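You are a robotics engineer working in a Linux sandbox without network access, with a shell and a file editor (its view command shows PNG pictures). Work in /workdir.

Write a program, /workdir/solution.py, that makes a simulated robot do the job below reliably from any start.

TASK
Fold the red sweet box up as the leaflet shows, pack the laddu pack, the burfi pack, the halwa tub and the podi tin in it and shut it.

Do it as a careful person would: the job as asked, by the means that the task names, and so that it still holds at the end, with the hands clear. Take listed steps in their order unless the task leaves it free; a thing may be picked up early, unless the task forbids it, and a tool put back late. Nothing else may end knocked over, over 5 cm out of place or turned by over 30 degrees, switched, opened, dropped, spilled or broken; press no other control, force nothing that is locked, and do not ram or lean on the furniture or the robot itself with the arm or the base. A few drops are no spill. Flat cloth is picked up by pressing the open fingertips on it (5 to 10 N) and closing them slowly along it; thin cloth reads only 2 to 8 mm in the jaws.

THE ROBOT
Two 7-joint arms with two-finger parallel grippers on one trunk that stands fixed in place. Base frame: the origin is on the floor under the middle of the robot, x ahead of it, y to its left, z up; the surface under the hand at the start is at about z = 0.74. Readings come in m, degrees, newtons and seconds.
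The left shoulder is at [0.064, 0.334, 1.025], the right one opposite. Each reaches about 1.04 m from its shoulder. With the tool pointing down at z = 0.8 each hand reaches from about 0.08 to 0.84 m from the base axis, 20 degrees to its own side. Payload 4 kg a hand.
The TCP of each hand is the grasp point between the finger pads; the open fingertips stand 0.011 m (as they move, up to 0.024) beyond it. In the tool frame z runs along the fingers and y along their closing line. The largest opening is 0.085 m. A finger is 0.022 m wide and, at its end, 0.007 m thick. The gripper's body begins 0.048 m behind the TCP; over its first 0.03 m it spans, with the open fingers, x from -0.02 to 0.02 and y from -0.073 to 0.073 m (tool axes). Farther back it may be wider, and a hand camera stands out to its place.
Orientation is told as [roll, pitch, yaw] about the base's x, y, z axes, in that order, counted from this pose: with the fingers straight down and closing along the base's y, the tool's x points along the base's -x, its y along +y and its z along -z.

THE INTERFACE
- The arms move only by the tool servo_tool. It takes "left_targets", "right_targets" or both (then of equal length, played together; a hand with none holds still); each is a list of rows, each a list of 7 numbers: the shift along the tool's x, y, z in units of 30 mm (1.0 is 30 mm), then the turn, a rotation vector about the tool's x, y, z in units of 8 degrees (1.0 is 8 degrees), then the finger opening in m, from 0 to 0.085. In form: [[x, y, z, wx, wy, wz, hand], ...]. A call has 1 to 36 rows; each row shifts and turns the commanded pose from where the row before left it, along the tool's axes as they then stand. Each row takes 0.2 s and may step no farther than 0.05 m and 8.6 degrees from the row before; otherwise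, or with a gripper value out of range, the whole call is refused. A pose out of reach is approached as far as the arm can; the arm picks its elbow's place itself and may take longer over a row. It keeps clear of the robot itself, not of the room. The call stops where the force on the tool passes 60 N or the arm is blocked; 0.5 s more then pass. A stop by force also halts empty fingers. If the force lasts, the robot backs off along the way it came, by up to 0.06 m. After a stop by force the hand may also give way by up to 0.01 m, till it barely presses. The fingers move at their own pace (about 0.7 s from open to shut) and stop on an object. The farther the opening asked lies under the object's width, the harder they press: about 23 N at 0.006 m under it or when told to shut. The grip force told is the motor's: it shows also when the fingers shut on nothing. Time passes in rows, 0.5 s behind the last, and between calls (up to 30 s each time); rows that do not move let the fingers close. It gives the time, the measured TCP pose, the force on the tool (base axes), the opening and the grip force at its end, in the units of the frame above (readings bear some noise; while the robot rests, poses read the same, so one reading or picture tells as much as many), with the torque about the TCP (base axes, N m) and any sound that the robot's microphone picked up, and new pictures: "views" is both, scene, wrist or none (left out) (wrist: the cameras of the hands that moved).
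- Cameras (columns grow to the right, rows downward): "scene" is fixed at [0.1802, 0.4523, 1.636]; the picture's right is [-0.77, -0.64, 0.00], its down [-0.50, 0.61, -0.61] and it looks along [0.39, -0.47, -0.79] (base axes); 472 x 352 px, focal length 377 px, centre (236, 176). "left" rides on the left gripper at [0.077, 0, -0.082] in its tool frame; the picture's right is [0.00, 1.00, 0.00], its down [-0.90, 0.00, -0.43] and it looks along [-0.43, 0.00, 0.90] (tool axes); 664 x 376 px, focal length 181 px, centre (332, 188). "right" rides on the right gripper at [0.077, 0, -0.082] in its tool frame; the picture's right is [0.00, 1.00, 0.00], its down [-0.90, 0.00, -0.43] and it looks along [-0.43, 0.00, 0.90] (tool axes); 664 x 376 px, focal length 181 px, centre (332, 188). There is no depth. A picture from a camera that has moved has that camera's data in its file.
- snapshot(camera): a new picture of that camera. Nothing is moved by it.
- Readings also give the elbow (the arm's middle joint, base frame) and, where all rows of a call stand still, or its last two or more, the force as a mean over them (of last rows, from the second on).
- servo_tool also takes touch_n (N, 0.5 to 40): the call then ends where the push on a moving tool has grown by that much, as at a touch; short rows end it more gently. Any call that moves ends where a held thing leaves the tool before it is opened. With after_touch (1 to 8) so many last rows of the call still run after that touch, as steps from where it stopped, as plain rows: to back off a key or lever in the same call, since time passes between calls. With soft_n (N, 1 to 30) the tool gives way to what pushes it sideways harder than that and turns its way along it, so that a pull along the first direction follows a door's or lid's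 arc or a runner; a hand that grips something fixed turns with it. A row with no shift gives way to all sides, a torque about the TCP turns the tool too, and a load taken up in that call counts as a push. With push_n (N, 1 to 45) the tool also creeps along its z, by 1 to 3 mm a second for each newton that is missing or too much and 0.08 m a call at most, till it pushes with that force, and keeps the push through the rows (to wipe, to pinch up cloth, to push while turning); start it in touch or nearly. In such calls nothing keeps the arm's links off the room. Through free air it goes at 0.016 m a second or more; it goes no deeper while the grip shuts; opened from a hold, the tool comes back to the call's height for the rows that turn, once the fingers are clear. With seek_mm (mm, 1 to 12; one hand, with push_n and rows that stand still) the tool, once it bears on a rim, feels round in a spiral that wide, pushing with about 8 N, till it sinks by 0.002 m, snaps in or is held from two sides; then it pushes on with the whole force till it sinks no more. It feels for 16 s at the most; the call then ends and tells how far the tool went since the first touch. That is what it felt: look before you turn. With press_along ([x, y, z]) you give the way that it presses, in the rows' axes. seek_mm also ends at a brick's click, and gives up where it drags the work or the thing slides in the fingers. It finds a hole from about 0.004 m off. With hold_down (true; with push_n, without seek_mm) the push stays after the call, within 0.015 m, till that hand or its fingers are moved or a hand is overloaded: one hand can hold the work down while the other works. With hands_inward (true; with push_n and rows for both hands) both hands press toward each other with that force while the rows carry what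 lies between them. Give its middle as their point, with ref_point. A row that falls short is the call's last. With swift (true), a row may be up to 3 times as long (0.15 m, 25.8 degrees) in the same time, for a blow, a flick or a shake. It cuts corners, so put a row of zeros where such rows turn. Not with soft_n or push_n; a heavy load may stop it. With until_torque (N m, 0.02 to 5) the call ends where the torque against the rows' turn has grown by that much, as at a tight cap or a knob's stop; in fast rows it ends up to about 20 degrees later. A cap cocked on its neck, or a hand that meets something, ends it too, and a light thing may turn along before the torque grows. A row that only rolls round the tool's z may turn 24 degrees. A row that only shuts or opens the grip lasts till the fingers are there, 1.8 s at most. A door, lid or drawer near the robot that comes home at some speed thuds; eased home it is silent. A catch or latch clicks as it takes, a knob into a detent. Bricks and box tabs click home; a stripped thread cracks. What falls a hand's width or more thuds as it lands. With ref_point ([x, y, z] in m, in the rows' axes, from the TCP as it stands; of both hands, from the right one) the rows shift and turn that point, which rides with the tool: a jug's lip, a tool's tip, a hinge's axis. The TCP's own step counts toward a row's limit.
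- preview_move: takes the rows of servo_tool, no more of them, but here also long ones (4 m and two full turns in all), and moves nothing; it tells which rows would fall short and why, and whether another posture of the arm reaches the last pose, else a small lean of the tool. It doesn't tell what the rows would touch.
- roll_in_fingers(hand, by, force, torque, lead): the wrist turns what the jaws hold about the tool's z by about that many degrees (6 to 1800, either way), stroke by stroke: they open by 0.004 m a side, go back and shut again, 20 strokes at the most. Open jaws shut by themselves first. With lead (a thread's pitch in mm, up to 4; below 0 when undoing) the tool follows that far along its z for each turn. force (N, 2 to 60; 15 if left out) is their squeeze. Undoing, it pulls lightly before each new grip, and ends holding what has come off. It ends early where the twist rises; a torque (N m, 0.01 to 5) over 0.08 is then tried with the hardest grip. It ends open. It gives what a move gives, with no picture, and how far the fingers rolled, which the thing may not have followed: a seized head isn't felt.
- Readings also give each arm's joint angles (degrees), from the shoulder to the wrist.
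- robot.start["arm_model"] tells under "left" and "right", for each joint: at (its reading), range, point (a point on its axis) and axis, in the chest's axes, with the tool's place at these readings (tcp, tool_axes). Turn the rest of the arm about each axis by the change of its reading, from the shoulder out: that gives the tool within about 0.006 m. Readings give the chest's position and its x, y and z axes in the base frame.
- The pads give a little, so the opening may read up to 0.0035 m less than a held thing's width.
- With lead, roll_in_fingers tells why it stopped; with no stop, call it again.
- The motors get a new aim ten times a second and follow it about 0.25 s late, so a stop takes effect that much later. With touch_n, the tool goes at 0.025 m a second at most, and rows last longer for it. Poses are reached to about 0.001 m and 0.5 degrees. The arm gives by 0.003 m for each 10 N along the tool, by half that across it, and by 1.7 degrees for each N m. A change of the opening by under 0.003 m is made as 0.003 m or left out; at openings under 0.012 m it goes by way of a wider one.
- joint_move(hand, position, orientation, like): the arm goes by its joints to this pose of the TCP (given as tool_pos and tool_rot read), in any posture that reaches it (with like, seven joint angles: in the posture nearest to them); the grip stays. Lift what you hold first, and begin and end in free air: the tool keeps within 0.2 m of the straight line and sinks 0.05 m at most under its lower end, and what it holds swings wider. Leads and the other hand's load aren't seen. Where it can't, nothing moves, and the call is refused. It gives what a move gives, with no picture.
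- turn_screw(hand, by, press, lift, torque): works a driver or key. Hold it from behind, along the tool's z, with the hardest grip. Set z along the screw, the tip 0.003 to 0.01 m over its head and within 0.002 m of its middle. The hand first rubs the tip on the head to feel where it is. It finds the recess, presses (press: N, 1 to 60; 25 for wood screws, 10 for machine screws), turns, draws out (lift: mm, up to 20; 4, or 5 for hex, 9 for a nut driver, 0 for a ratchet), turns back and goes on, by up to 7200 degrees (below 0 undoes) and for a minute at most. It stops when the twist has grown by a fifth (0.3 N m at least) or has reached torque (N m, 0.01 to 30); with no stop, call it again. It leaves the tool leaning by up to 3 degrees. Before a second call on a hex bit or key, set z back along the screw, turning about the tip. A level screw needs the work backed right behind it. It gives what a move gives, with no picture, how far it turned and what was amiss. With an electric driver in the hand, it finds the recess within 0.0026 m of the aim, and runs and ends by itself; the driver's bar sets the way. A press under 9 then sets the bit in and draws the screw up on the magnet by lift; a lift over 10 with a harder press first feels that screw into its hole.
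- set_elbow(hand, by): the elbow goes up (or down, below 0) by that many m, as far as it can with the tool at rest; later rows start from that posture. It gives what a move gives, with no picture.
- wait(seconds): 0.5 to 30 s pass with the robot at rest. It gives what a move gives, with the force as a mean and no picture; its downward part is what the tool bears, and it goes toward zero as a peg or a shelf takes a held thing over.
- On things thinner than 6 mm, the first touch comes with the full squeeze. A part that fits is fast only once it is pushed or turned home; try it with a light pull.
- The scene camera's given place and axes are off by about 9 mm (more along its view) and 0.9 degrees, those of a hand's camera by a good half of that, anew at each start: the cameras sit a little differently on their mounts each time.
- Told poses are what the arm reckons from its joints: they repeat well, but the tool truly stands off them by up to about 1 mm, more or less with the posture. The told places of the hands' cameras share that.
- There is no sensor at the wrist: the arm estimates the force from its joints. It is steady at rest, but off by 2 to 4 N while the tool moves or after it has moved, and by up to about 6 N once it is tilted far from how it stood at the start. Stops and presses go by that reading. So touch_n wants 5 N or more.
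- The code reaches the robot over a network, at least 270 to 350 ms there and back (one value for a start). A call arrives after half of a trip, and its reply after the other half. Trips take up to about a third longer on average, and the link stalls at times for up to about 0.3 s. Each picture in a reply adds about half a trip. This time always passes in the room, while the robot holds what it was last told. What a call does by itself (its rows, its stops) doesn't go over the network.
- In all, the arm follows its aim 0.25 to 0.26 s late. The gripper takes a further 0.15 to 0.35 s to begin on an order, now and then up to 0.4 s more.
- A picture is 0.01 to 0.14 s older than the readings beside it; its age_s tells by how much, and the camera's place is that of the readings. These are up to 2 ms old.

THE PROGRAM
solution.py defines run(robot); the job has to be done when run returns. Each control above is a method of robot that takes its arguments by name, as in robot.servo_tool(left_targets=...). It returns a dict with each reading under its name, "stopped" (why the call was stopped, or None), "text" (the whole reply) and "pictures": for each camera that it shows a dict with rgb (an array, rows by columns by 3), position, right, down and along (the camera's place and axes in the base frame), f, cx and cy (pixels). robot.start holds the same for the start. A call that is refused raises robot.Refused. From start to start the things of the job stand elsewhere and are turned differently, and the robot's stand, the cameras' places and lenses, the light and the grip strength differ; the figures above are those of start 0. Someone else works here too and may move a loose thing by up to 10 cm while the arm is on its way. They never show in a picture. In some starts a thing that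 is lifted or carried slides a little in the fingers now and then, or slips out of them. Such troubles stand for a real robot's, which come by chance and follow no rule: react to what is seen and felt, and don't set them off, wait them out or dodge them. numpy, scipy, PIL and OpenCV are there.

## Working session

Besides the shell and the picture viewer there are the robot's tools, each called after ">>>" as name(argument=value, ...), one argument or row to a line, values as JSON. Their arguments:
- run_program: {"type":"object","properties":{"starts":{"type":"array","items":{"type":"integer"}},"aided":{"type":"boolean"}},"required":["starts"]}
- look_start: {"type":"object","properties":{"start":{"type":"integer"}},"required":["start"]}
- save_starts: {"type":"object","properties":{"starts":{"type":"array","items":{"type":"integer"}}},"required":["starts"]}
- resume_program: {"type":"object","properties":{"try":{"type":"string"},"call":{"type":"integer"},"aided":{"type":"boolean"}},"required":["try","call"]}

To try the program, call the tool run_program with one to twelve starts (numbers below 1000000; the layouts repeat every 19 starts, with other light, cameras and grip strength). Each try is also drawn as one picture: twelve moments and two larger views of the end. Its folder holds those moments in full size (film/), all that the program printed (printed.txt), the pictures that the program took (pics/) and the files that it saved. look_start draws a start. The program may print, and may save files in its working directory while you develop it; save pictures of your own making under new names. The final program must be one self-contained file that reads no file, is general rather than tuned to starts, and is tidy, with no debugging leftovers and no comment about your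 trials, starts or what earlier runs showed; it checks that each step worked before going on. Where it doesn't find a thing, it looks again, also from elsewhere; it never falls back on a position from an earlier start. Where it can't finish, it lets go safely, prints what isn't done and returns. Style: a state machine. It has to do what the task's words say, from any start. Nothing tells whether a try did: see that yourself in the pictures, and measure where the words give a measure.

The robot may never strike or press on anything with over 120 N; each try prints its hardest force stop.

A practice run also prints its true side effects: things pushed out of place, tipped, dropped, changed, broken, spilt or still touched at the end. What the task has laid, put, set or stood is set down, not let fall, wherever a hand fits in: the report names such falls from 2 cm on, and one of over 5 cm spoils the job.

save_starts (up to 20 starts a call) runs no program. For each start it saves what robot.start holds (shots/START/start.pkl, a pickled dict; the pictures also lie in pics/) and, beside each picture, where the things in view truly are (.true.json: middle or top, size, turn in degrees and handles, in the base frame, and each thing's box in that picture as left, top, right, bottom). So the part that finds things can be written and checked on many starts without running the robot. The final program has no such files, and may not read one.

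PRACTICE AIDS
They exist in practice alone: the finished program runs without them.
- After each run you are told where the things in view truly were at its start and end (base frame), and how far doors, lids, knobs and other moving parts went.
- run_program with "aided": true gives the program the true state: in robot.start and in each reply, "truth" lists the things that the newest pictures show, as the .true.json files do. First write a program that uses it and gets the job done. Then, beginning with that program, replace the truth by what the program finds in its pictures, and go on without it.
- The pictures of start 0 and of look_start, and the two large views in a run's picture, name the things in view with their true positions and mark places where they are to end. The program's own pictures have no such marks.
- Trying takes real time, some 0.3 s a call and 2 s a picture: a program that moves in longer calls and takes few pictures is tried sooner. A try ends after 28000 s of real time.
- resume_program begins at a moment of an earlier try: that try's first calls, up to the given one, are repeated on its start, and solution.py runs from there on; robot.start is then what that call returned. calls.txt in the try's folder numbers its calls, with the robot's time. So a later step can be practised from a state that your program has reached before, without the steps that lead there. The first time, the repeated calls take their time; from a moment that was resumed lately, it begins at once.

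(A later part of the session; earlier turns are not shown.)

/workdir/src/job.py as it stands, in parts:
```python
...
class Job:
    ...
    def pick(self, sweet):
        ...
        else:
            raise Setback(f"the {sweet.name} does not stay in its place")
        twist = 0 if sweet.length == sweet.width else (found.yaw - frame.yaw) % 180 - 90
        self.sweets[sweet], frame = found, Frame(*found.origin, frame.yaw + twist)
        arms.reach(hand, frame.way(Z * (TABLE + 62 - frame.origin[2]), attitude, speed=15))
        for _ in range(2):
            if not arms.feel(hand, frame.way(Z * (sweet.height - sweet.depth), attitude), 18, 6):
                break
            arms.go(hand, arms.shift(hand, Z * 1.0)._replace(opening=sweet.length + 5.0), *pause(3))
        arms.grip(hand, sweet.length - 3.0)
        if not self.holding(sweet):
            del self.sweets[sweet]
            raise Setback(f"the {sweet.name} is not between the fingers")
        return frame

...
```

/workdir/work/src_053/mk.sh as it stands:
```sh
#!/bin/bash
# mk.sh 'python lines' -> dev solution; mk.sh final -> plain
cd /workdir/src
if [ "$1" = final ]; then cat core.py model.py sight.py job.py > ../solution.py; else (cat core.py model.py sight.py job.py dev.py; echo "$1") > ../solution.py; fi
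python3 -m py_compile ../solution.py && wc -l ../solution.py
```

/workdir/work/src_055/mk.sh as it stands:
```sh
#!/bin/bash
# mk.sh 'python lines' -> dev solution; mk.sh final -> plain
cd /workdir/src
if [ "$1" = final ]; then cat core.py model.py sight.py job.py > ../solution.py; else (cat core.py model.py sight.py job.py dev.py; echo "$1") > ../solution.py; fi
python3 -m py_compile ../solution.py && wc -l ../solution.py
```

View /workdir/runs/062_start102/film.png

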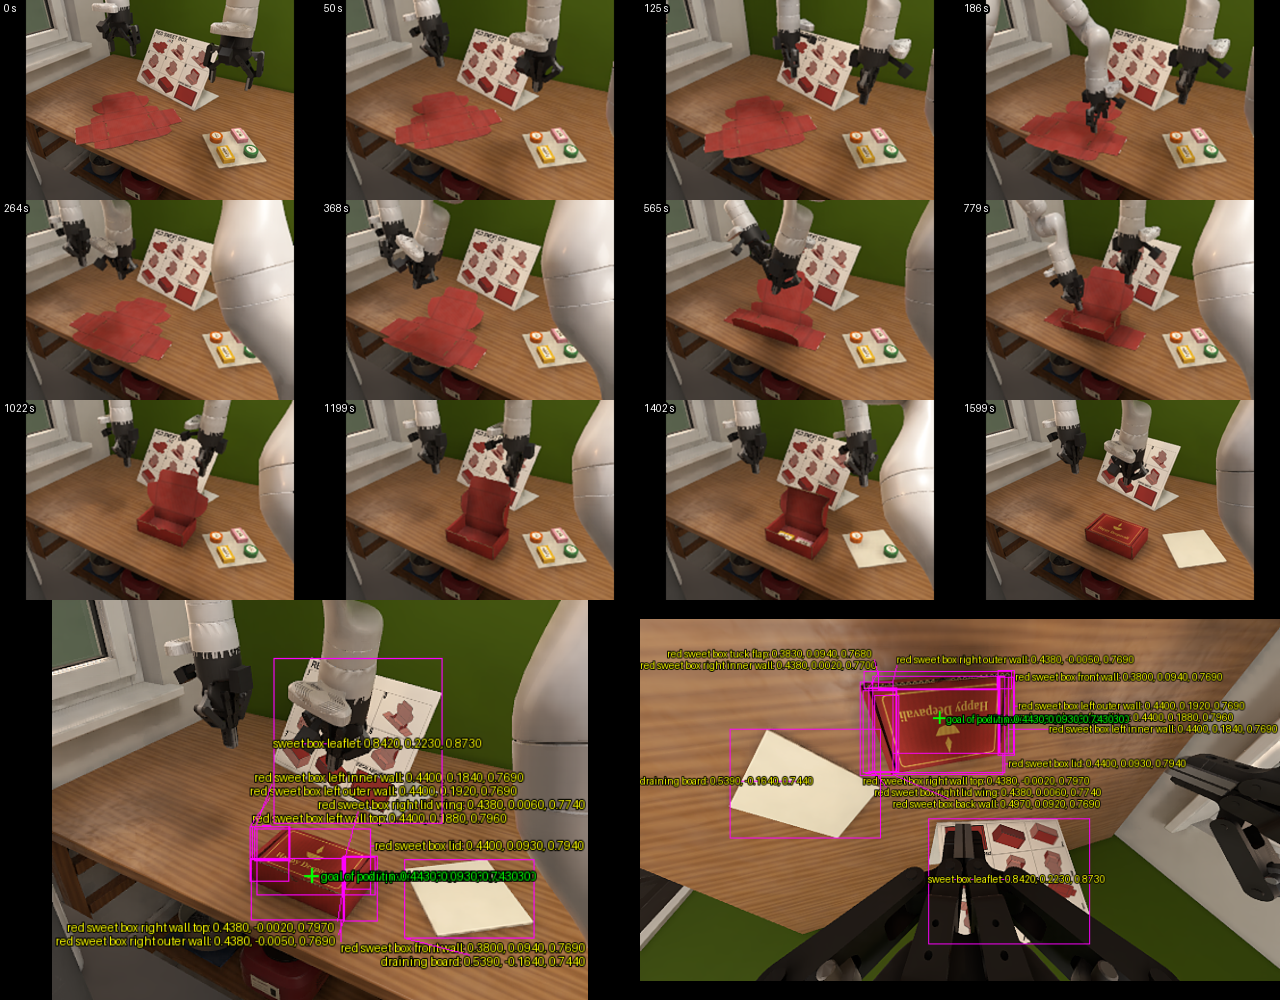

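```bash
cd /workdir/src; sed -i 's/arms.shift(hand, Z \* 1.0)._replace(opening=sweet.length + 5.0)/arms.shift(hand, Z)._replace(opening=sweet.length + 5.0)/' job.py; ./mk.sh final; cd ..; cp solution.py work/sol_063.py; grep -n "open(\|pickle\|truth\|FAULT\|TRUST" solution.py; python3 -m pyflakes solution.py 2>&1 | head
```

```text
1555 ../solution.py
python3.13: No module named pyflakes
```

>>> run_program(
  starts=[122,123,124,125,126,127,128,129,130,131,132,133],
)

```text
start 122: the program ran to its end; ended at 1467 s after 597 calls; force stops 0; side effects: none; picture: runs/063_start122/film.png
truly, at the start (base frame, m): red sweet box middle [0.443, 0.01, 0.741], turned -74.0 degrees; laddu pack middle [0.416, -0.339, 0.758], turned 70.0 degrees; red sweet box inside top [0.446, 0.011, 0.743], turned -74.0 degrees; burfi pack middle [0.529, -0.29, 0.758], turned 70.0 degrees; halwa tub middle [0.446, -0.257, 0.758], turned 70.0 degrees; podi tin middle [0.5, -0.372, 0.758], turned 70.0 degrees; red sweet box front wall middle [0.36, -0.013, 0.741], turned to 0.0 degrees (shut 90.0, open 0.0); red sweet box left front ear middle [0.328, 0.103, 0.741], turned to -0.0 degrees (shut 90.0, open 0.0); red sweet box left outer wall middle [0.408, 0.131, 0.741], turned to -0.0 degrees (shut 90.0, open 0.0); red sweet box left wall top middle [0.4, 0.161, 0.741], turned to 0.0 degrees (shut 90.0, open 0.0); red sweet box back wall middle [0.526, 0.034, 0.741], turned to -0.0 degrees (shut 90.0, open 0.0); red sweet box right front ear middle [0.394, -0.129, 0.741], turned to -0.0 degrees (shut 90.0, open 0.0); red sweet box left inner wall middle [0.392, 0.19, 0.741], turned to 0.0 degrees (shut 90.0, open 0.0); red sweet box right outer wall middle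 [0.477, -0.111, 0.741], turned to -0.0 degrees (shut 90.0, open 0.0); red sweet box left back ear middle [0.492, 0.15, 0.741], turned to 0.0 degrees (shut 90.0, open 0.0); draining board middle [0.473, -0.314, 0.744], turned 70.0 degrees
truly, at the end (base frame, m): red sweet box inside top [0.443, 0.089, 0.743], turned -90.0 degrees; red sweet box lid middle [0.44, 0.089, 0.794], turned to 91.5 degrees (shut 90.0, open 0.0); red sweet box right wall top middle [0.438, -0.006, 0.797], turned to 89.2 degrees (shut 90.0, open 0.0); red sweet box left wall top middle [0.439, 0.185, 0.796], turned to 92.3 degrees (shut 90.0, open 0.0); red sweet box right lid wing middle [0.438, 0.002, 0.774], turned to 88.9 degrees (shut 90.0, open 0.0); red sweet box right inner wall middle [0.438, -0.002, 0.77], turned to 90.0 degrees (shut 90.0, open 0.0); red sweet box back wall middle [0.497, 0.089, 0.769], turned to 90.8 degrees (shut 90.0, open 0.0); red sweet box right outer wall middle [0.438, -0.009, 0.769], turned to 89.5 degrees (shut 90.0, open 0.0); red sweet box left lid wing middle [0.439, 0.177, 0.774], turned to 89.0 degrees (shut 90.0, open 0.0); red sweet box left outer wall middle [0.439, 0.188, 0.769], turned to 89.5 degrees (shut 90.0, open 0.0); red sweet box left inner wall middle [0.439, 0.181, 0.769], turned to 87.0 degrees (shut 90.0, open 0.0); red sweet box front wall middle [0.379, 0.09, 0.769], turned to 89.4 degrees (shut 90.0, open 0.0); red sweet box tuck flap middle [0.383, 0.09, 0.768], turned to 88.0 degrees (shut 90.0, open 0.0); sweet box leaflet middle [0.85, 0.152, 0.873], turned -79.0 degrees; draining board middle [0.473, -0.314, 0.744], turned 70.0 degrees
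truly, parts that move: red sweet box front wall turns from 90 (shut) to 0 (open) degrees: 0 at the start, 0 to 138.5 on the way, 89.4 at the end; red sweet box left front ear turns from 90 (shut) to 0 (open) degrees: -0 at the start, -8.1 to 149 on the way, 89.5 at the end; red sweet box left outer wall turns from 90 (shut) to 0 (open) degrees: -0 at the start, -0 to 90.5 on the way, 89.5 at the end; red sweet box left wall top turns from 90 (shut) to 0 (open) degrees: 0 at the start, 0 to 94 on the way, 92.3 at the end; red sweet box back wall turns from 90 (shut) to 0 (open) degrees: -0 at the start, -0 to 140.3 on the way, 90.8 at the end; red sweet box right front ear turns from 90 (shut) to 0 (open) degrees: -0 at the start, -8.1 to 145.9 on the way, 89.5 at the end; red sweet box left inner wall turns from 90 (shut) to 0 (open) degrees: 0 at the start, 0 to 122.2 on the way, 87 at the end; red sweet box right outer wall turns from 90 (shut) to 0 (open) degrees: -0 at the start, -0 to 90.6 on the way, 89.5 at the end
The box is folded, packed and shut.

start 123: the program ran to its end; ended at 1455 s after 577 calls; force stops 0; side effects: none; picture: runs/063_start123/film.png
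truly, at the start (base frame, m): red sweet box middle [0.449, 0.178, 0.741], turned -102.0 degrees; laddu pack middle [0.35, -0.216, 0.758], turned 48.0 degrees; red sweet box inside top [0.453, 0.177, 0.743], turned -102.0 degrees; burfi pack middle [0.473, -0.214, 0.758], turned 48.0 degrees; halwa tub middle [0.408, -0.151, 0.758], turned 48.0 degrees; podi tin middle [0.414, -0.278, 0.758], turned 48.0 degrees; red sweet box back wall middle [0.534, 0.16, 0.741], turned to -0.0 degrees (shut 90.0, open 0.0); red sweet box left back ear middle [0.557, 0.278, 0.741], turned to 0.0 degrees (shut 90.0, open 0.0); red sweet box left outer wall middle [0.475, 0.301, 0.741], turned to -0.0 degrees (shut 90.0, open 0.0); red sweet box lid middle [0.617, 0.142, 0.741], turned to -0.0 degrees (shut 90.0, open 0.0); red sweet box left wall top middle [0.481, 0.331, 0.741], turned to 0.0 degrees (shut 90.0, open 0.0); red sweet box front wall middle [0.364, 0.195, 0.741], turned to 0.0 degrees (shut 90.0, open 0.0); red sweet box left lid wing middle [0.64, 0.247, 0.741], turned to 0.0 degrees (shut 90.0, open 0.0); red sweet box right back ear middle [0.507, 0.042, 0.741], turned to 0.0 degrees (shut 90.0, open 0.0); red sweet box right outer wall middle [0.423, 0.054, 0.741], turned to -0.0 degrees (shut 90.0, open 0.0); red sweet box left front ear middle [0.39, 0.313, 0.741], turned to -0.0 degrees (shut 90.0, open 0.0)
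truly, at the end (base frame, m): red sweet box inside top [0.441, 0.09, 0.743], turned -90.0 degrees; red sweet box lid middle [0.438, 0.09, 0.794], turned to 91.5 degrees (shut 90.0, open 0.0); red sweet box right wall top middle [0.437, -0.006, 0.797], turned to 89.7 degrees (shut 90.0, open 0.0); red sweet box left wall top middle [0.437, 0.185, 0.796], turned to 92.5 degrees (shut 90.0, open 0.0); red sweet box right lid wing middle [0.437, 0.002, 0.774], turned to 89.1 degrees (shut 90.0, open 0.0); red sweet box right inner wall middle [0.437, -0.002, 0.77], turned to 89.6 degrees (shut 90.0, open 0.0); red sweet box back wall middle [0.495, 0.089, 0.769], turned to 90.8 degrees (shut 90.0, open 0.0); red sweet box right outer wall middle [0.437, -0.009, 0.769], turned to 89.5 degrees (shut 90.0, open 0.0); red sweet box left lid wing middle [0.437, 0.177, 0.774], turned to 88.9 degrees (shut 90.0, open 0.0); red sweet box left outer wall middle [0.437, 0.188, 0.769], turned to 89.5 degrees (shut 90.0, open 0.0); red sweet box left inner wall middle [0.437, 0.181, 0.769], turned to 86.7 degrees (shut 90.0, open 0.0); red sweet box front wall middle [0.378, 0.09, 0.769], turned to 89.4 degrees (shut 90.0, open 0.0); red sweet box tuck flap middle [0.381, 0.09, 0.768], turned to 88.0 degrees (shut 90.0, open 0.0); draining board middle [0.411, -0.215, 0.744], turned 48.0 degrees; sweet box leaflet middle [0.858, 0.068, 0.873], turned -90.0 degrees
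truly, parts that move: red sweet box back wall turns from 90 (shut) to 0 (open) degrees: -0 at the start, -0 to 139.6 on the way, 90.8 at the end; red sweet box left back ear turns from 90 (shut) to 0 (open) degrees: 0 at the start, -10.3 to 149.2 on the way, 89.5 at the end; red sweet box left outer wall turns from 90 (shut) to 0 (open) degrees: -0 at the start, -0 to 90.5 on the way, 89.5 at the end; red sweet box lid turns from 90 (shut) to 0 (open) degrees: -0 at the start, -46 to 91.5 on the way, 91.5 at the end; red sweet box left wall top turns from 90 (shut) to 0 (open) degrees: 0 at the start, 0 to 94 on the way, 92.5 at the end; red sweet box front wall turns from 90 (shut) to 0 (open) degrees: 0 at the start, 0 to 138.7 on the way, 89.4 at the end; red sweet box left lid wing turns from 90 (shut) to 0 (open) degrees: 0 at the start, -1.5 to 150.3 on the way, 88.9 at the end; red sweet box right back ear turns from 90 (shut) to 0 (open) degrees: 0 at the start, -0.9 to 148.3 on the way, 89.5 at the end
The box is folded, packed and shut.

start 124: the program ran to its end; ended at 1414 s after 577 calls; force stops 0; side effects: none; picture: runs/063_start124/film.png
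truly, at the start (base frame, m): red sweet box middle [0.373, 0.191, 0.741], turned -79.0 degrees; laddu pack middle [0.475, -0.175, 0.758], turned -133.0 degrees; red sweet box inside top [0.377, 0.192, 0.743], turned -79.0 degrees; burfi pack middle [0.352, -0.174, 0.758], turned -133.0 degrees; halwa tub middle [0.415, -0.238, 0.758], turned -133.0 degrees; podi tin middle [0.411, -0.111, 0.758], turned -133.0 degrees; red sweet box right lid wing middle [0.563, 0.119, 0.741], turned to 0.0 degrees (shut 90.0, open 0.0); red sweet box lid middle [0.541, 0.224, 0.741], turned to -0.0 degrees (shut 90.0, open 0.0); red sweet box back wall middle [0.458, 0.208, 0.741], turned to -0.0 degrees (shut 90.0, open 0.0); red sweet box right back ear middle [0.48, 0.089, 0.741], turned to 0.0 degrees (shut 90.0, open 0.0); sweet box leaflet middle [0.751, 0.221, 0.873], turned -80.0 degrees; draining board middle [0.413, -0.174, 0.744], turned -133.0 degrees; red sweet box tuck flap middle [0.621, 0.24, 0.741], turned to -0.0 degrees (shut 90.0, open 0.0); red sweet box right outer wall middle [0.397, 0.067, 0.741], turned to -0.0 degrees (shut 90.0, open 0.0); red sweet box left lid wing middle [0.522, 0.33, 0.741], turned to 0.0 degrees (shut 90.0, open 0.0); red sweet box right wall top middle [0.403, 0.037, 0.741], turned to 0.0 degrees (shut 90.0, open 0.0)
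truly, at the end (base frame, m): red sweet box inside top [0.442, 0.09, 0.743], turned -90.0 degrees; red sweet box lid middle [0.439, 0.09, 0.794], turned to 91.5 degrees (shut 90.0, open 0.0); red sweet box right wall top middle [0.438, -0.006, 0.797], turned to 89.1 degrees (shut 90.0, open 0.0); red sweet box left wall top middle [0.438, 0.185, 0.796], turned to 92.4 degrees (shut 90.0, open 0.0); red sweet box right lid wing middle [0.438, 0.002, 0.774], turned to 88.9 degrees (shut 90.0, open 0.0); red sweet box right inner wall middle [0.438, -0.002, 0.77], turned to 90.1 degrees (shut 90.0, open 0.0); red sweet box back wall middle [0.497, 0.09, 0.769], turned to 90.8 degrees (shut 90.0, open 0.0); red sweet box right outer wall middle [0.438, -0.009, 0.769], turned to 89.5 degrees (shut 90.0, open 0.0); red sweet box left lid wing middle [0.438, 0.177, 0.774], turned to 88.9 degrees (shut 90.0, open 0.0); red sweet box left outer wall middle [0.438, 0.188, 0.769], turned to 89.5 degrees (shut 90.0, open 0.0); red sweet box left inner wall middle [0.438, 0.181, 0.769], turned to 86.8 degrees (shut 90.0, open 0.0); red sweet box front wall middle [0.379, 0.09, 0.769], turned to 89.3 degrees (shut 90.0, open 0.0); red sweet box tuck flap middle [0.382, 0.09, 0.768], turned to 88.0 degrees (shut 90.0, open 0.0); draining board middle [0.413, -0.174, 0.744], turned -133.0 degrees; sweet box leaflet middle [0.751, 0.221, 0.873], turned -80.0 degrees
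truly, parts that move: red sweet box right lid wing turns from 90 (shut) to 0 (open) degrees: 0 at the start, 0 to 150.8 on the way, 88.9 at the end; red sweet box lid turns from 90 (shut) to 0 (open) degrees: -0 at the start, -48.2 to 91.5 on the way, 91.5 at the end; red sweet box back wall turns from 90 (shut) to 0 (open) degrees: -0 at the start, -0 to 140.9 on the way, 90.8 at the end; red sweet box right back ear turns from 90 (shut) to 0 (open) degrees: 0 at the start, -13 to 147.6 on the way, 89.5 at the end; red sweet box tuck flap turns from 90 (shut) to 0 (open) degrees: -0 at the start, -18.9 to 118.7 on the way, 88 at the end; red sweet box right outer wall turns from 90 (shut) to 0 (open) degrees: -0 at the start, -0 to 91.2 on the way, 89.5 at the end; red sweet box left lid wing turns from 90 (shut) to 0 (open) degrees: 0 at the start, -1.4 to 150.7 on the way, 88.9 at the end; red sweet box right wall top turns from 90 (shut) to 0 (open) degrees: 0 at the start, 0 to 94.1 on the way, 89.1 at the end
The box is folded, packed and shut.

start 125: the program ran to its end; ended at 1388 s after 565 calls; force stops 0; side effects: none; picture: runs/063_start125/film.png
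truly, at the start (base frame, m): red sweet box middle [0.343, 0.21, 0.741], turned -92.0 degrees; laddu pack middle [0.409, -0.184, 0.758], turned 101.0 degrees; red sweet box inside top [0.347, 0.209, 0.743], turned -92.0 degrees; burfi pack middle [0.481, -0.084, 0.758], turned 101.0 degrees; halwa tub middle [0.392, -0.098, 0.758], turned 101.0 degrees; podi tin middle [0.498, -0.169, 0.758], turned 101.0 degrees; red sweet box left lid wing middle [0.52, 0.31, 0.741], turned to 0.0 degrees (shut 90.0, open 0.0); red sweet box lid middle [0.514, 0.203, 0.741], turned to -0.0 degrees (shut 90.0, open 0.0); red sweet box tuck flap middle [0.596, 0.2, 0.741], turned to -0.0 degrees (shut 90.0, open 0.0); red sweet box left back ear middle [0.433, 0.327, 0.741], turned to 0.0 degrees (shut 90.0, open 0.0); red sweet box back wall middle [0.43, 0.206, 0.741], turned to -0.0 degrees (shut 90.0, open 0.0); draining board middle [0.445, -0.134, 0.744], turned 101.0 degrees; red sweet box left outer wall middle [0.348, 0.335, 0.741], turned to -0.0 degrees (shut 90.0, open 0.0); red sweet box right lid wing middle [0.512, 0.096, 0.741], turned to 0.0 degrees (shut 90.0, open 0.0); red sweet box left wall top middle [0.349, 0.366, 0.741], turned to 0.0 degrees (shut 90.0, open 0.0); red sweet box left inner wall middle [0.35, 0.397, 0.741], turned to 0.0 degrees (shut 90.0, open 0.0)
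truly, at the end (base frame, m): red sweet box inside top [0.449, 0.096, 0.743], turned -90.0 degrees; red sweet box lid middle [0.445, 0.096, 0.794], turned to 91.5 degrees (shut 90.0, open 0.0); red sweet box right wall top middle [0.445, 0.001, 0.797], turned to 89.5 degrees (shut 90.0, open 0.0); red sweet box left wall top middle [0.444, 0.191, 0.796], turned to 92.4 degrees (shut 90.0, open 0.0); red sweet box right lid wing middle [0.445, 0.009, 0.774], turned to 89.3 degrees (shut 90.0, open 0.0); red sweet box right inner wall middle [0.445, 0.005, 0.77], turned to 89.7 degrees (shut 90.0, open 0.0); red sweet box right outer wall middle [0.445, -0.002, 0.769], turned to 89.5 degrees (shut 90.0, open 0.0); red sweet box back wall middle [0.503, 0.096, 0.769], turned to 90.8 degrees (shut 90.0, open 0.0); red sweet box left lid wing middle [0.445, 0.183, 0.774], turned to 89.4 degrees (shut 90.0, open 0.0); red sweet box left outer wall middle [0.444, 0.195, 0.769], turned to 89.5 degrees (shut 90.0, open 0.0); red sweet box front wall middle [0.385, 0.096, 0.769], turned to 89.3 degrees (shut 90.0, open 0.0); red sweet box tuck flap middle [0.388, 0.096, 0.768], turned to 88.0 degrees (shut 90.0, open 0.0); red sweet box left inner wall middle [0.444, 0.188, 0.769], turned to 86.9 degrees (shut 90.0, open 0.0); draining board middle [0.445, -0.134, 0.744], turned 101.0 degrees; sweet box leaflet middle [0.762, 0.103, 0.873], turned -98.0 degrees
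truly, parts that move: red sweet box left lid wing turns from 90 (shut) to 0 (open) degrees: 0 at the start, -1.6 to 152 on the way, 89.4 at the end; red sweet box lid turns from 90 (shut) to 0 (open) degrees: -0 at the start, -47.7 to 91.5 on the way, 91.5 at the end; red sweet box tuck flap turns from 90 (shut) to 0 (open) degrees: -0 at the start, -17.7 to 121 on the way, 88 at the end; red sweet box left back ear turns from 90 (shut) to 0 (open) degrees: 0 at the start, -11.8 to 150.2 on the way, 89.5 at the end; red sweet box back wall turns from 90 (shut) to 0 (open) degrees: -0 at the start, -0 to 140.3 on the way, 90.8 at the end; red sweet box left outer wall turns from 90 (shut) to 0 (open) degrees: -0 at the start, -0 to 90.5 on the way, 89.5 at the end; red sweet box right lid wing turns from 90 (shut) to 0 (open) degrees: 0 at the start, 0 to 151.7 on the way, 89.3 at the end; red sweet box left wall top turns from 90 (shut) to 0 (open) degrees: 0 at the start, 0 to 94 on the way, 92.4 at the end
Setback in 'pack the podi tin': the podi tin is not between the fingers.
The box is folded, packed and shut.

start 126: the program ran to its end; ended at 1428 s after 554 calls; force stops 0; side effects: none; picture: runs/063_start126/film.png
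truly, at the start (base frame, m): red sweet box middle [0.424, 0.23, 0.741], turned -90.0 degrees; laddu pack middle [0.313, -0.153, 0.758], turned 95.0 degrees; red sweet box inside top [0.428, 0.23, 0.743], turned -90.0 degrees; burfi pack middle [0.396, -0.062, 0.758], turned 95.0 degrees; halwa tub middle [0.306, -0.067, 0.758], turned 95.0 degrees; podi tin middle [0.403, -0.149, 0.758], turned 95.0 degrees; red sweet box back wall middle [0.511, 0.23, 0.741], turned to -0.0 degrees (shut 90.0, open 0.0); red sweet box lid middle [0.596, 0.23, 0.741], turned to -0.0 degrees (shut 90.0, open 0.0); red sweet box right back ear middle [0.51, 0.109, 0.741], turned to 0.0 degrees (shut 90.0, open 0.0); red sweet box left back ear middle [0.509, 0.351, 0.741], turned to 0.0 degrees (shut 90.0, open 0.0); red sweet box right outer wall middle [0.425, 0.104, 0.741], turned to -0.0 degrees (shut 90.0, open 0.0); red sweet box right lid wing middle [0.598, 0.123, 0.741], turned to 0.0 degrees (shut 90.0, open 0.0); red sweet box left outer wall middle [0.424, 0.356, 0.741], turned to -0.0 degrees (shut 90.0, open 0.0); red sweet box left lid wing middle [0.597, 0.337, 0.741], turned to 0.0 degrees (shut 90.0, open 0.0); red sweet box front wall middle [0.338, 0.23, 0.741], turned to 0.0 degrees (shut 90.0, open 0.0); red sweet box right wall top middle [0.425, 0.073, 0.741], turned to 0.0 degrees (shut 90.0, open 0.0)
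truly, at the end (base frame, m): red sweet box inside top [0.442, 0.114, 0.743], turned -90.0 degrees; red sweet box lid middle [0.439, 0.114, 0.794], turned to 91.5 degrees (shut 90.0, open 0.0); red sweet box right wall top middle [0.438, 0.019, 0.797], turned to 88.6 degrees (shut 90.0, open 0.0); red sweet box left wall top middle [0.439, 0.209, 0.796], turned to 92.6 degrees (shut 90.0, open 0.0); red sweet box right inner wall middle [0.438, 0.022, 0.77], turned to 90.6 degrees (shut 90.0, open 0.0); red sweet box back wall middle [0.497, 0.114, 0.769], turned to 90.8 degrees (shut 90.0, open 0.0); red sweet box right outer wall middle [0.438, 0.015, 0.769], turned to 89.5 degrees (shut 90.0, open 0.0); red sweet box left lid wing middle [0.439, 0.201, 0.774], turned to 89.0 degrees (shut 90.0, open 0.0); red sweet box left outer wall middle [0.439, 0.212, 0.769], turned to 89.5 degrees (shut 90.0, open 0.0); red sweet box left inner wall middle [0.439, 0.205, 0.769], turned to 86.6 degrees (shut 90.0, open 0.0); red sweet box front wall middle [0.379, 0.114, 0.769], turned to 89.4 degrees (shut 90.0, open 0.0); red sweet box tuck flap middle [0.382, 0.114, 0.768], turned to 88.0 degrees (shut 90.0, open 0.0); draining board middle [0.354, -0.108, 0.744], turned 95.0 degrees; sweet box leaflet middle [0.801, 0.192, 0.873], turned -95.0 degrees
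truly, parts that move: red sweet box back wall turns from 90 (shut) to 0 (open) degrees: -0 at the start, -0 to 141.2 on the way, 90.8 at the end; red sweet box lid turns from 90 (shut) to 0 (open) degrees: -0 at the start, -48.2 to 91.5 on the way, 91.5 at the end; red sweet box right back ear turns from 90 (shut) to 0 (open) degrees: 0 at the start, -0.9 to 147.3 on the way, 89.5 at the end; red sweet box left back ear turns from 90 (shut) to 0 (open) degrees: 0 at the start, -13.6 to 147.5 on the way, 89.5 at the end; red sweet box right outer wall turns from 90 (shut) to 0 (open) degrees: -0 at the start, -0 to 93.2 on the way, 89.5 at the end; red sweet box right lid wing turns from 90 (shut) to 0 (open) degrees: 0 at the start, 0 to 151.4 on the way, 88.9 at the end; red sweet box left outer wall turns from 90 (shut) to 0 (open) degrees: -0 at the start, -0 to 90.5 on the way, 89.5 at the end; red sweet box left lid wing turns from 90 (shut) to 0 (open) degrees: 0 at the start, -1.5 to 151.1 on the way, 89 at the end
The box is folded, packed and shut.

start 127: the program ran to its end; ended at 1519 s after 581 calls; force stops 0; side effects: none; picture: runs/063_start127/film.png
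truly, at the start (base frame, m): red sweet box middle [0.495, 0.112, 0.741], turned -63.0 degrees; laddu pack middle [0.57, -0.191, 0.758], turned 33.0 degrees; red sweet box inside top [0.499, 0.114, 0.743], turned -63.0 degrees; burfi pack middle [0.689, -0.221, 0.758], turned 33.0 degrees; halwa tub middle [0.642, -0.144, 0.758], turned 33.0 degrees; podi tin middle [0.616, -0.268, 0.758], turned 33.0 degrees; red sweet box back wall middle [0.572, 0.152, 0.741], turned to -0.0 degrees (shut 90.0, open 0.0); red sweet box left back ear middle [0.516, 0.259, 0.741], turned to 0.0 degrees (shut 90.0, open 0.0); red sweet box left outer wall middle [0.438, 0.224, 0.741], turned to -0.0 degrees (shut 90.0, open 0.0); red sweet box left wall top middle [0.424, 0.252, 0.741], turned to 0.0 degrees (shut 90.0, open 0.0); red sweet box lid middle [0.648, 0.19, 0.741], turned to -0.0 degrees (shut 90.0, open 0.0); red sweet box front wall middle [0.418, 0.073, 0.741], turned to 0.0 degrees (shut 90.0, open 0.0); red sweet box left lid wing middle [0.601, 0.286, 0.741], turned to 0.0 degrees (shut 90.0, open 0.0); red sweet box left front ear middle [0.364, 0.181, 0.741], turned to -0.0 degrees (shut 90.0, open 0.0); red sweet box left inner wall middle [0.41, 0.279, 0.741], turned to 0.0 degrees (shut 90.0, open 0.0); red sweet box right back ear middle [0.626, 0.043, 0.741], turned to 0.0 degrees (shut 90.0, open 0.0)
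truly, at the end (base frame, m): red sweet box inside top [0.448, 0.09, 0.743], turned -89.0 degrees; red sweet box lid middle [0.445, 0.09, 0.794], turned to 91.5 degrees (shut 90.0, open 0.0); red sweet box right wall top middle [0.445, -0.006, 0.797], turned to 89.1 degrees (shut 90.0, open 0.0); red sweet box left wall top middle [0.443, 0.185, 0.796], turned to 92.6 degrees (shut 90.0, open 0.0); red sweet box right lid wing middle [0.445, 0.002, 0.774], turned to 89.5 degrees (shut 90.0, open 0.0); red sweet box right inner wall middle [0.445, -0.002, 0.77], turned to 90.2 degrees (shut 90.0, open 0.0); red sweet box right outer wall middle [0.445, -0.009, 0.769], turned to 89.5 degrees (shut 90.0, open 0.0); red sweet box back wall middle [0.502, 0.09, 0.769], turned to 90.8 degrees (shut 90.0, open 0.0); red sweet box left lid wing middle [0.443, 0.177, 0.774], turned to 89.4 degrees (shut 90.0, open 0.0); red sweet box left outer wall middle [0.443, 0.188, 0.769], turned to 89.5 degrees (shut 90.0, open 0.0); red sweet box front wall middle [0.385, 0.089, 0.769], turned to 89.4 degrees (shut 90.0, open 0.0); red sweet box tuck flap middle [0.388, 0.089, 0.768], turned to 88.0 degrees (shut 90.0, open 0.0); red sweet box left inner wall middle [0.443, 0.181, 0.769], turned to 86.6 degrees (shut 90.0, open 0.0); draining board middle [0.629, -0.206, 0.744], turned 33.0 degrees
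truly, parts that move: red sweet box back wall turns from 90 (shut) to 0 (open) degrees: -0 at the start, -0.1 to 139.6 on the way, 90.8 at the end; red sweet box left back ear turns from 90 (shut) to 0 (open) degrees: 0 at the start, -10.3 to 148.1 on the way, 89.5 at the end; red sweet box left outer wall turns from 90 (shut) to 0 (open) degrees: -0 at the start, -0 to 90.5 on the way, 89.5 at the end; red sweet box left wall top turns from 90 (shut) to 0 (open) degrees: 0 at the start, 0 to 94.1 on the way, 92.6 at the end; red sweet box lid turns from 90 (shut) to 0 (open) degrees: -0 at the start, -47 to 91.5 on the way, 91.5 at the end; red sweet box front wall turns from 90 (shut) to 0 (open) degrees: 0 at the start, 0 to 138 on the way, 89.4 at the end; red sweet box left lid wing turns from 90 (shut) to 0 (open) degrees: 0 at the start, -1.5 to 151.9 on the way, 89.4 at the end; red sweet box left front ear turns from 90 (shut) to 0 (open) degrees: -0 at the start, -7.1 to 148.4 on the way, 89.5 at the end
The box is folded, packed and shut.

start 128: the program ran to its end; ended at 1486 s after 597 calls; force stops 0; side effects: none; picture: runs/063_start128/film.png
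truly, at the start (base frame, m): red sweet box middle [0.362, 0.194, 0.741], turned -117.0 degrees; laddu pack middle [0.352, -0.06, 0.758], turned -75.0 degrees; red sweet box inside top [0.366, 0.192, 0.743], turned -117.0 degrees; burfi pack middle [0.287, -0.165, 0.758], turned -75.0 degrees; halwa tub middle [0.375, -0.144, 0.758], turned -75.0 degrees; podi tin middle [0.264, -0.081, 0.758], turned -75.0 degrees; red sweet box left back ear middle [0.493, 0.263, 0.741], turned to 0.0 degrees (shut 90.0, open 0.0); red sweet box left outer wall middle [0.419, 0.306, 0.741], turned to -0.0 degrees (shut 90.0, open 0.0); red sweet box left wall top middle [0.433, 0.334, 0.741], turned to 0.0 degrees (shut 90.0, open 0.0); red sweet box left lid wing middle [0.565, 0.211, 0.741], turned to 0.0 degrees (shut 90.0, open 0.0); red sweet box back wall middle [0.439, 0.155, 0.741], turned to -0.0 degrees (shut 90.0, open 0.0); red sweet box left inner wall middle [0.447, 0.361, 0.741], turned to 0.0 degrees (shut 90.0, open 0.0); red sweet box lid middle [0.515, 0.116, 0.741], turned to -0.0 degrees (shut 90.0, open 0.0); sweet box leaflet middle [0.738, 0.315, 0.873], turned -75.0 degrees; red sweet box left front ear middle [0.341, 0.34, 0.741], turned to -0.0 degrees (shut 90.0, open 0.0); draining board middle [0.32, -0.113, 0.744], turned -75.0 degrees
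truly, at the end (base frame, m): red sweet box inside top [0.443, 0.12, 0.743], turned -90.0 degrees; red sweet box lid middle [0.439, 0.12, 0.794], turned to 91.5 degrees (shut 90.0, open 0.0); red sweet box right wall top middle [0.438, 0.025, 0.797], turned to 89.6 degrees (shut 90.0, open 0.0); red sweet box left wall top middle [0.439, 0.216, 0.796], turned to 92.4 degrees (shut 90.0, open 0.0); red sweet box right lid wing middle [0.439, 0.033, 0.774], turned to 88.9 degrees (shut 90.0, open 0.0); red sweet box right inner wall middle [0.438, 0.029, 0.77], turned to 89.7 degrees (shut 90.0, open 0.0); red sweet box back wall middle [0.497, 0.12, 0.769], turned to 90.9 degrees (shut 90.0, open 0.0); red sweet box right outer wall middle [0.438, 0.022, 0.769], turned to 89.5 degrees (shut 90.0, open 0.0); red sweet box left lid wing middle [0.439, 0.208, 0.774], turned to 88.9 degrees (shut 90.0, open 0.0); red sweet box left outer wall middle [0.439, 0.219, 0.769], turned to 89.5 degrees (shut 90.0, open 0.0); red sweet box left inner wall middle [0.439, 0.212, 0.769], turned to 86.8 degrees (shut 90.0, open 0.0); red sweet box front wall middle [0.379, 0.121, 0.769], turned to 89.4 degrees (shut 90.0, open 0.0); red sweet box tuck flap middle [0.382, 0.121, 0.768], turned to 88.0 degrees (shut 90.0, open 0.0); sweet box leaflet middle [0.738, 0.315, 0.873], turned -75.0 degrees; draining board middle [0.32, -0.113, 0.744], turned -74.0 degrees
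truly, parts that move: red sweet box left back ear turns from 90 (shut) to 0 (open) degrees: 0 at the start, -13.2 to 151 on the way, 89.5 at the end; red sweet box left outer wall turns from 90 (shut) to 0 (open) degrees: -0 at the start, -0 to 90.6 on the way, 89.5 at the end; red sweet box left wall top turns from 90 (shut) to 0 (open) degrees: 0 at the start, 0 to 94 on the way, 92.4 at the end; red sweet box left lid wing turns from 90 (shut) to 0 (open) degrees: 0 at the start, -1.2 to 151.4 on the way, 88.9 at the end; red sweet box back wall turns from 90 (shut) to 0 (open) degrees: -0 at the start, -0.1 to 141 on the way, 90.9 at the end; red sweet box left inner wall turns from 90 (shut) to 0 (open) degrees: 0 at the start, 0 to 123.3 on the way, 86.8 at the end; red sweet box lid turns from 90 (shut) to 0 (open) degrees: -0 at the start, -49.3 to 91.5 on the way, 91.5 at the end; red sweet box left front ear turns from 90 (shut) to 0 (open) degrees: -0 at the start, -8.5 to 148.9 on the way, 89.5 at the end
The box is folded, packed and shut.

start 129: the program ran to its end; ended at 1488 s after 604 calls; force stops 0; side effects: none; picture: runs/063_start129/film.png
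truly, at the start (base frame, m): red sweet box middle [0.354, 0.097, 0.741], turned -103.0 degrees; laddu pack middle [0.3, -0.333, 0.758], turned 46.0 degrees; red sweet box inside top [0.358, 0.096, 0.743], turned -103.0 degrees; burfi pack middle [0.423, -0.334, 0.758], turned 46.0 degrees; halwa tub middle [0.36, -0.27, 0.758], turned 46.0 degrees; podi tin middle [0.363, -0.397, 0.758], turned 46.0 degrees; red sweet box right back ear middle [0.41, -0.04, 0.741], turned to 0.0 degrees (shut 90.0, open 0.0); red sweet box right outer wall middle [0.326, -0.026, 0.741], turned to -0.0 degrees (shut 90.0, open 0.0); red sweet box right wall top middle [0.319, -0.056, 0.741], turned to 0.0 degrees (shut 90.0, open 0.0); red sweet box right inner wall middle [0.312, -0.085, 0.741], turned to 0.0 degrees (shut 90.0, open 0.0); red sweet box back wall middle [0.439, 0.077, 0.741], turned to -0.0 degrees (shut 90.0, open 0.0); red sweet box right lid wing middle [0.498, -0.047, 0.741], turned to 0.0 degrees (shut 90.0, open 0.0); red sweet box right front ear middle [0.244, -0.002, 0.741], turned to -0.0 degrees (shut 90.0, open 0.0); red sweet box lid middle [0.521, 0.058, 0.741], turned to -0.0 degrees (shut 90.0, open 0.0); red sweet box front wall middle [0.27, 0.116, 0.741], turned to 0.0 degrees (shut 90.0, open 0.0); red sweet box tuck flap middle [0.6, 0.04, 0.741], turned to -0.0 degrees (shut 90.0, open 0.0)
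truly, at the end (base frame, m): red sweet box lid middle [0.439, 0.089, 0.794], turned to 91.5 degrees (shut 90.0, open 0.0); red sweet box right wall top middle [0.438, -0.006, 0.797], turned to 89.8 degrees (shut 90.0, open 0.0); red sweet box left wall top middle [0.438, 0.184, 0.796], turned to 92.3 degrees (shut 90.0, open 0.0); red sweet box right inner wall middle [0.438, -0.002, 0.77], turned to 89.4 degrees (shut 90.0, open 0.0); red sweet box back wall middle [0.496, 0.089, 0.769], turned to 90.8 degrees (shut 90.0, open 0.0); red sweet box right outer wall middle [0.438, -0.009, 0.769], turned to 89.5 degrees (shut 90.0, open 0.0); red sweet box left lid wing middle [0.438, 0.176, 0.774], turned to 89.5 degrees (shut 90.0, open 0.0); red sweet box left outer wall middle [0.438, 0.188, 0.769], turned to 89.5 degrees (shut 90.0, open 0.0); red sweet box left inner wall middle [0.438, 0.18, 0.769], turned to 87.0 degrees (shut 90.0, open 0.0); red sweet box front wall middle [0.379, 0.089, 0.769], turned to 89.4 degrees (shut 90.0, open 0.0); red sweet box tuck flap middle [0.382, 0.089, 0.768], turned to 88.0 degrees (shut 90.0, open 0.0); sweet box leaflet middle [0.746, 0.078, 0.873], turned -97.0 degrees
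truly, parts that move: red sweet box right back ear turns from 90 (shut) to 0 (open) degrees: 0 at the start, -11.6 to 149.3 on the way, 89.5 at the end; red sweet box right outer wall turns from 90 (shut) to 0 (open) degrees: -0 at the start, -0 to 93.7 on the way, 89.5 at the end; red sweet box right wall top turns from 90 (shut) to 0 (open) degrees: 0 at the start, 0 to 94.4 on the way, 89.8 at the end; red sweet box right inner wall turns from 90 (shut) to 0 (open) degrees: 0 at the start, 0 to 131.4 on the way, 89.4 at the end; red sweet box back wall turns from 90 (shut) to 0 (open) degrees: -0 at the start, -0.1 to 140.2 on the way, 90.8 at the end; red sweet box right lid wing turns from 90 (shut) to 0 (open) degrees: 0 at the start, 0 to 150.9 on the way, 88.9 at the end; red sweet box right front ear turns from 90 (shut) to 0 (open) degrees: -0 at the start, -8.3 to 144.9 on the way, 89.5 at the end; red sweet box lid turns from 90 (shut) to 0 (open) degrees: -0 at the start, -47.7 to 91.5 on the way, 91.5 at the end
Setback in 'pack the halwa tub': the halwa tub is not between the fingers.
The box is folded, packed and shut.

start 130: the program ran to its end; ended at 1611 s after 617 calls; force stops 0; side effects: none; picture: runs/063_start130/film.png
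truly, at the start (base frame, m): red sweet box middle [0.524, 0.079, 0.741], turned -122.0 degrees; laddu pack middle [0.46, -0.266, 0.758], turned 106.0 degrees; red sweet box inside top [0.527, 0.077, 0.743], turned -122.0 degrees; burfi pack middle [0.524, -0.161, 0.758], turned 106.0 degrees; halwa tub middle [0.437, -0.182, 0.758], turned 106.0 degrees; podi tin middle [0.548, -0.245, 0.758], turned 106.0 degrees; red sweet box front wall middle [0.451, 0.125, 0.741], turned to 0.0 degrees (shut 90.0, open 0.0); red sweet box left outer wall middle [0.591, 0.186, 0.741], turned to -0.0 degrees (shut 90.0, open 0.0); red sweet box back wall middle [0.597, 0.033, 0.741], turned to -0.0 degrees (shut 90.0, open 0.0); red sweet box left front ear middle [0.516, 0.227, 0.741], turned to -0.0 degrees (shut 90.0, open 0.0); red sweet box left wall top middle [0.607, 0.212, 0.741], turned to 0.0 degrees (shut 90.0, open 0.0); red sweet box left back ear middle [0.66, 0.137, 0.741], turned to 0.0 degrees (shut 90.0, open 0.0); red sweet box left inner wall middle [0.623, 0.238, 0.741], turned to 0.0 degrees (shut 90.0, open 0.0); red sweet box right outer wall middle [0.457, -0.028, 0.741], turned to -0.0 degrees (shut 90.0, open 0.0); red sweet box right front ear middle [0.388, 0.022, 0.741], turned to -0.0 degrees (shut 90.0, open 0.0); draining board middle [0.492, -0.213, 0.744], turned 106.0 degrees
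truly, at the end (base frame, m): red sweet box inside top [0.441, 0.091, 0.743], turned -91.0 degrees; red sweet box lid middle [0.438, 0.091, 0.794], turned to 91.5 degrees (shut 90.0, open 0.0); red sweet box right wall top middle [0.436, -0.004, 0.797], turned to 89.8 degrees (shut 90.0, open 0.0); red sweet box left wall top middle [0.438, 0.186, 0.796], turned to 92.6 degrees (shut 90.0, open 0.0); red sweet box right lid wing middle [0.436, 0.004, 0.774], turned to 88.9 degrees (shut 90.0, open 0.0); red sweet box right inner wall middle [0.436, 0.0, 0.77], turned to 89.4 degrees (shut 90.0, open 0.0); red sweet box back wall middle [0.496, 0.091, 0.769], turned to 90.8 degrees (shut 90.0, open 0.0); red sweet box right outer wall middle [0.436, -0.007, 0.769], turned to 89.5 degrees (shut 90.0, open 0.0); red sweet box left lid wing middle [0.438, 0.179, 0.774], turned to 89.0 degrees (shut 90.0, open 0.0); red sweet box left outer wall middle [0.438, 0.19, 0.769], turned to 89.5 degrees (shut 90.0, open 0.0); red sweet box left inner wall middle [0.438, 0.183, 0.769], turned to 86.6 degrees (shut 90.0, open 0.0); red sweet box front wall middle [0.378, 0.092, 0.769], turned to 89.3 degrees (shut 90.0, open 0.0); red sweet box tuck flap middle [0.381, 0.092, 0.768], turned to 88.0 degrees (shut 90.0, open 0.0); draining board middle [0.492, -0.213, 0.744], turned 106.0 degrees
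truly, parts that move: red sweet box front wall turns from 90 (shut) to 0 (open) degrees: 0 at the start, 0 to 138.3 on the way, 89.3 at the end; red sweet box left outer wall turns from 90 (shut) to 0 (open) degrees: -0 at the start, -0 to 90.4 on the way, 89.5 at the end; red sweet box back wall turns from 90 (shut) to 0 (open) degrees: -0 at the start, -0 to 139.8 on the way, 90.8 at the end; red sweet box left front ear turns from 90 (shut) to 0 (open) degrees: -0 at the start, -7.7 to 149.2 on the way, 89.5 at the end; red sweet box left wall top turns from 90 (shut) to 0 (open) degrees: 0 at the start, 0 to 94.1 on the way, 92.6 at the end; red sweet box left back ear turns from 90 (shut) to 0 (open) degrees: 0 at the start, -10.6 to 149 on the way, 89.5 at the end; red sweet box left inner wall turns from 90 (shut) to 0 (open) degrees: 0 at the start, 0 to 111.9 on the way, 86.6 at the end; red sweet box right outer wall turns from 90 (shut) to 0 (open) degrees: -0 at the start, -0 to 93 on the way, 89.5 at the end
Setback in 'pack the laddu pack': the right hand was stopped: stopped in row 5 (right hand): the held thing left the tool; the commanded pose is now the measured one.
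The box is folded, packed and shut.

start 131: the program ran to its end; ended at 1605 s after 616 calls; force stops 0; side effects: none; picture: runs/063_start131/film.png
truly, at the start (base frame, m): red sweet box middle [0.485, 0.288, 0.741], turned -163.0 degrees; laddu pack middle [0.382, -0.116, 0.758], turned 42.0 degrees; red sweet box inside top [0.487, 0.284, 0.743], turned -163.0 degrees; burfi pack middle [0.505, -0.127, 0.758], turned 42.0 degrees; halwa tub middle [0.447, -0.058, 0.758], turned 42.0 degrees; podi tin middle [0.44, -0.185, 0.758], turned 42.0 degrees; draining board middle [0.444, -0.122, 0.744], turned 42.0 degrees; red sweet box front wall middle [0.46, 0.37, 0.741], turned to 0.0 degrees (shut 90.0, open 0.0); red sweet box right outer wall middle [0.365, 0.251, 0.741], turned to -0.0 degrees (shut 90.0, open 0.0); red sweet box back wall middle [0.511, 0.205, 0.741], turned to -0.0 degrees (shut 90.0, open 0.0); red sweet box right front ear middle [0.345, 0.334, 0.741], turned to -0.0 degrees (shut 90.0, open 0.0); red sweet box right wall top middle [0.335, 0.242, 0.741], turned to 0.0 degrees (shut 90.0, open 0.0); red sweet box right back ear middle [0.395, 0.171, 0.741], turned to 0.0 degrees (shut 90.0, open 0.0); red sweet box left outer wall middle [0.606, 0.325, 0.741], turned to -0.0 degrees (shut 90.0, open 0.0); red sweet box left front ear middle [0.576, 0.405, 0.741], turned to -0.0 degrees (shut 90.0, open 0.0); red sweet box right inner wall middle [0.306, 0.233, 0.741], turned to 0.0 degrees (shut 90.0, open 0.0)
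truly, at the end (base frame, m): red sweet box inside top [0.441, 0.132, 0.743], turned -91.0 degrees; red sweet box lid middle [0.438, 0.132, 0.794], turned to 91.5 degrees (shut 90.0, open 0.0); red sweet box right wall top middle [0.436, 0.037, 0.797], turned to 89.3 degrees (shut 90.0, open 0.0); red sweet box left wall top middle [0.438, 0.227, 0.796], turned to 93.6 degrees (shut 90.0, open 0.0); red sweet box right lid wing middle [0.436, 0.045, 0.774], turned to 89.6 degrees (shut 90.0, open 0.0); red sweet box right inner wall middle [0.436, 0.04, 0.77], turned to 89.9 degrees (shut 90.0, open 0.0); red sweet box back wall middle [0.495, 0.131, 0.769], turned to 90.8 degrees (shut 90.0, open 0.0); red sweet box right outer wall middle [0.436, 0.033, 0.769], turned to 89.5 degrees (shut 90.0, open 0.0); red sweet box left lid wing middle [0.438, 0.219, 0.774], turned to 89.5 degrees (shut 90.0, open 0.0); red sweet box left outer wall middle [0.438, 0.23, 0.769], turned to 89.5 degrees (shut 90.0, open 0.0); red sweet box left inner wall middle [0.438, 0.223, 0.769], turned to 85.6 degrees (shut 90.0, open 0.0); red sweet box front wall middle [0.377, 0.132, 0.769], turned to 89.4 degrees (shut 90.0, open 0.0); red sweet box tuck flap middle [0.381, 0.132, 0.768], turned to 88.0 degrees (shut 90.0, open 0.0); draining board middle [0.444, -0.122, 0.744], turned 42.0 degrees; sweet box leaflet middle [0.848, 0.309, 0.873], turned -82.0 degrees
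truly, parts that move: red sweet box front wall turns from 90 (shut) to 0 (open) degrees: 0 at the start, 0 to 138.7 on the way, 89.4 at the end; red sweet box right outer wall turns from 90 (shut) to 0 (open) degrees: -0 at the start, -0 to 90.9 on the way, 89.5 at the end; red sweet box back wall turns from 90 (shut) to 0 (open) degrees: -0 at the start, -0 to 139.8 on the way, 90.8 at the end; red sweet box right front ear turns from 90 (shut) to 0 (open) degrees: -0 at the start, -8.4 to 146.3 on the way, 89.5 at the end; red sweet box right wall top turns from 90 (shut) to 0 (open) degrees: 0 at the start, 0 to 94.1 on the way, 89.3 at the end; red sweet box right back ear turns from 90 (shut) to 0 (open) degrees: 0 at the start, -0.9 to 148.8 on the way, 89.5 at the end; red sweet box left outer wall turns from 90 (shut) to 0 (open) degrees: -0 at the start, -0 to 90.3 on the way, 89.5 at the end; red sweet box left front ear turns from 90 (shut) to 0 (open) degrees: -0 at the start, -8.4 to 148.5 on the way, 89.5 at the end
Setback in 'roll the right wall over and latch it': the wall did not come up.
The box is folded, packed and shut.

start 132: the program ran to its end; ended at 1465 s after 583 calls; force stops 0; side effects: none; picture: runs/063_start132/film.png
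truly, at the start (base frame, m): red sweet box middle [0.334, 0.222, 0.741], turned -81.0 degrees; laddu pack middle [0.377, -0.075, 0.758], turned -46.0 degrees; red sweet box inside top [0.338, 0.222, 0.743], turned -81.0 degrees; burfi pack middle [0.37, -0.198, 0.758], turned -46.0 degrees; halwa tub middle [0.437, -0.138, 0.758], turned -46.0 degrees; podi tin middle [0.31, -0.135, 0.758], turned -46.0 degrees; red sweet box tuck flap middle [0.584, 0.259, 0.741], turned to -0.0 degrees (shut 90.0, open 0.0); red sweet box lid middle [0.504, 0.247, 0.741], turned to -0.0 degrees (shut 90.0, open 0.0); sweet box leaflet middle [0.753, 0.2, 0.873], turned -90.0 degrees; red sweet box left lid wing middle [0.489, 0.353, 0.741], turned to 0.0 degrees (shut 90.0, open 0.0); draining board middle [0.373, -0.137, 0.744], turned -46.0 degrees; red sweet box right lid wing middle [0.521, 0.142, 0.741], turned to 0.0 degrees (shut 90.0, open 0.0); red sweet box back wall middle [0.42, 0.235, 0.741], turned to -0.0 degrees (shut 90.0, open 0.0); red sweet box left back ear middle [0.4, 0.354, 0.741], turned to 0.0 degrees (shut 90.0, open 0.0); red sweet box right back ear middle [0.437, 0.115, 0.741], turned to 0.0 degrees (shut 90.0, open 0.0); red sweet box left outer wall middle [0.315, 0.346, 0.741], turned to -0.0 degrees (shut 90.0, open 0.0)
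truly, at the end (base frame, m): red sweet box inside top [0.444, 0.112, 0.743], turned -90.0 degrees; red sweet box lid middle [0.44, 0.113, 0.794], turned to 91.5 degrees (shut 90.0, open 0.0); red sweet box right wall top middle [0.439, 0.017, 0.797], turned to 89.3 degrees (shut 90.0, open 0.0); red sweet box left wall top middle [0.44, 0.208, 0.796], turned to 92.3 degrees (shut 90.0, open 0.0); red sweet box right lid wing middle [0.439, 0.025, 0.774], turned to 89.0 degrees (shut 90.0, open 0.0); red sweet box right inner wall middle [0.439, 0.021, 0.77], turned to 90.0 degrees (shut 90.0, open 0.0); red sweet box back wall middle [0.498, 0.112, 0.769], turned to 90.8 degrees (shut 90.0, open 0.0); red sweet box right outer wall middle [0.439, 0.014, 0.769], turned to 89.5 degrees (shut 90.0, open 0.0); red sweet box left lid wing middle [0.44, 0.2, 0.774], turned to 89.4 degrees (shut 90.0, open 0.0); red sweet box left outer wall middle [0.44, 0.211, 0.769], turned to 89.5 degrees (shut 90.0, open 0.0); red sweet box left inner wall middle [0.44, 0.204, 0.769], turned to 87.0 degrees (shut 90.0, open 0.0); red sweet box front wall middle [0.38, 0.113, 0.769], turned to 89.4 degrees (shut 90.0, open 0.0); red sweet box tuck flap middle [0.383, 0.113, 0.768], turned to 88.0 degrees (shut 90.0, open 0.0); draining board middle [0.373, -0.137, 0.744], turned -46.0 degrees; sweet box leaflet middle [0.753, 0.2, 0.873], turned -90.0 degrees
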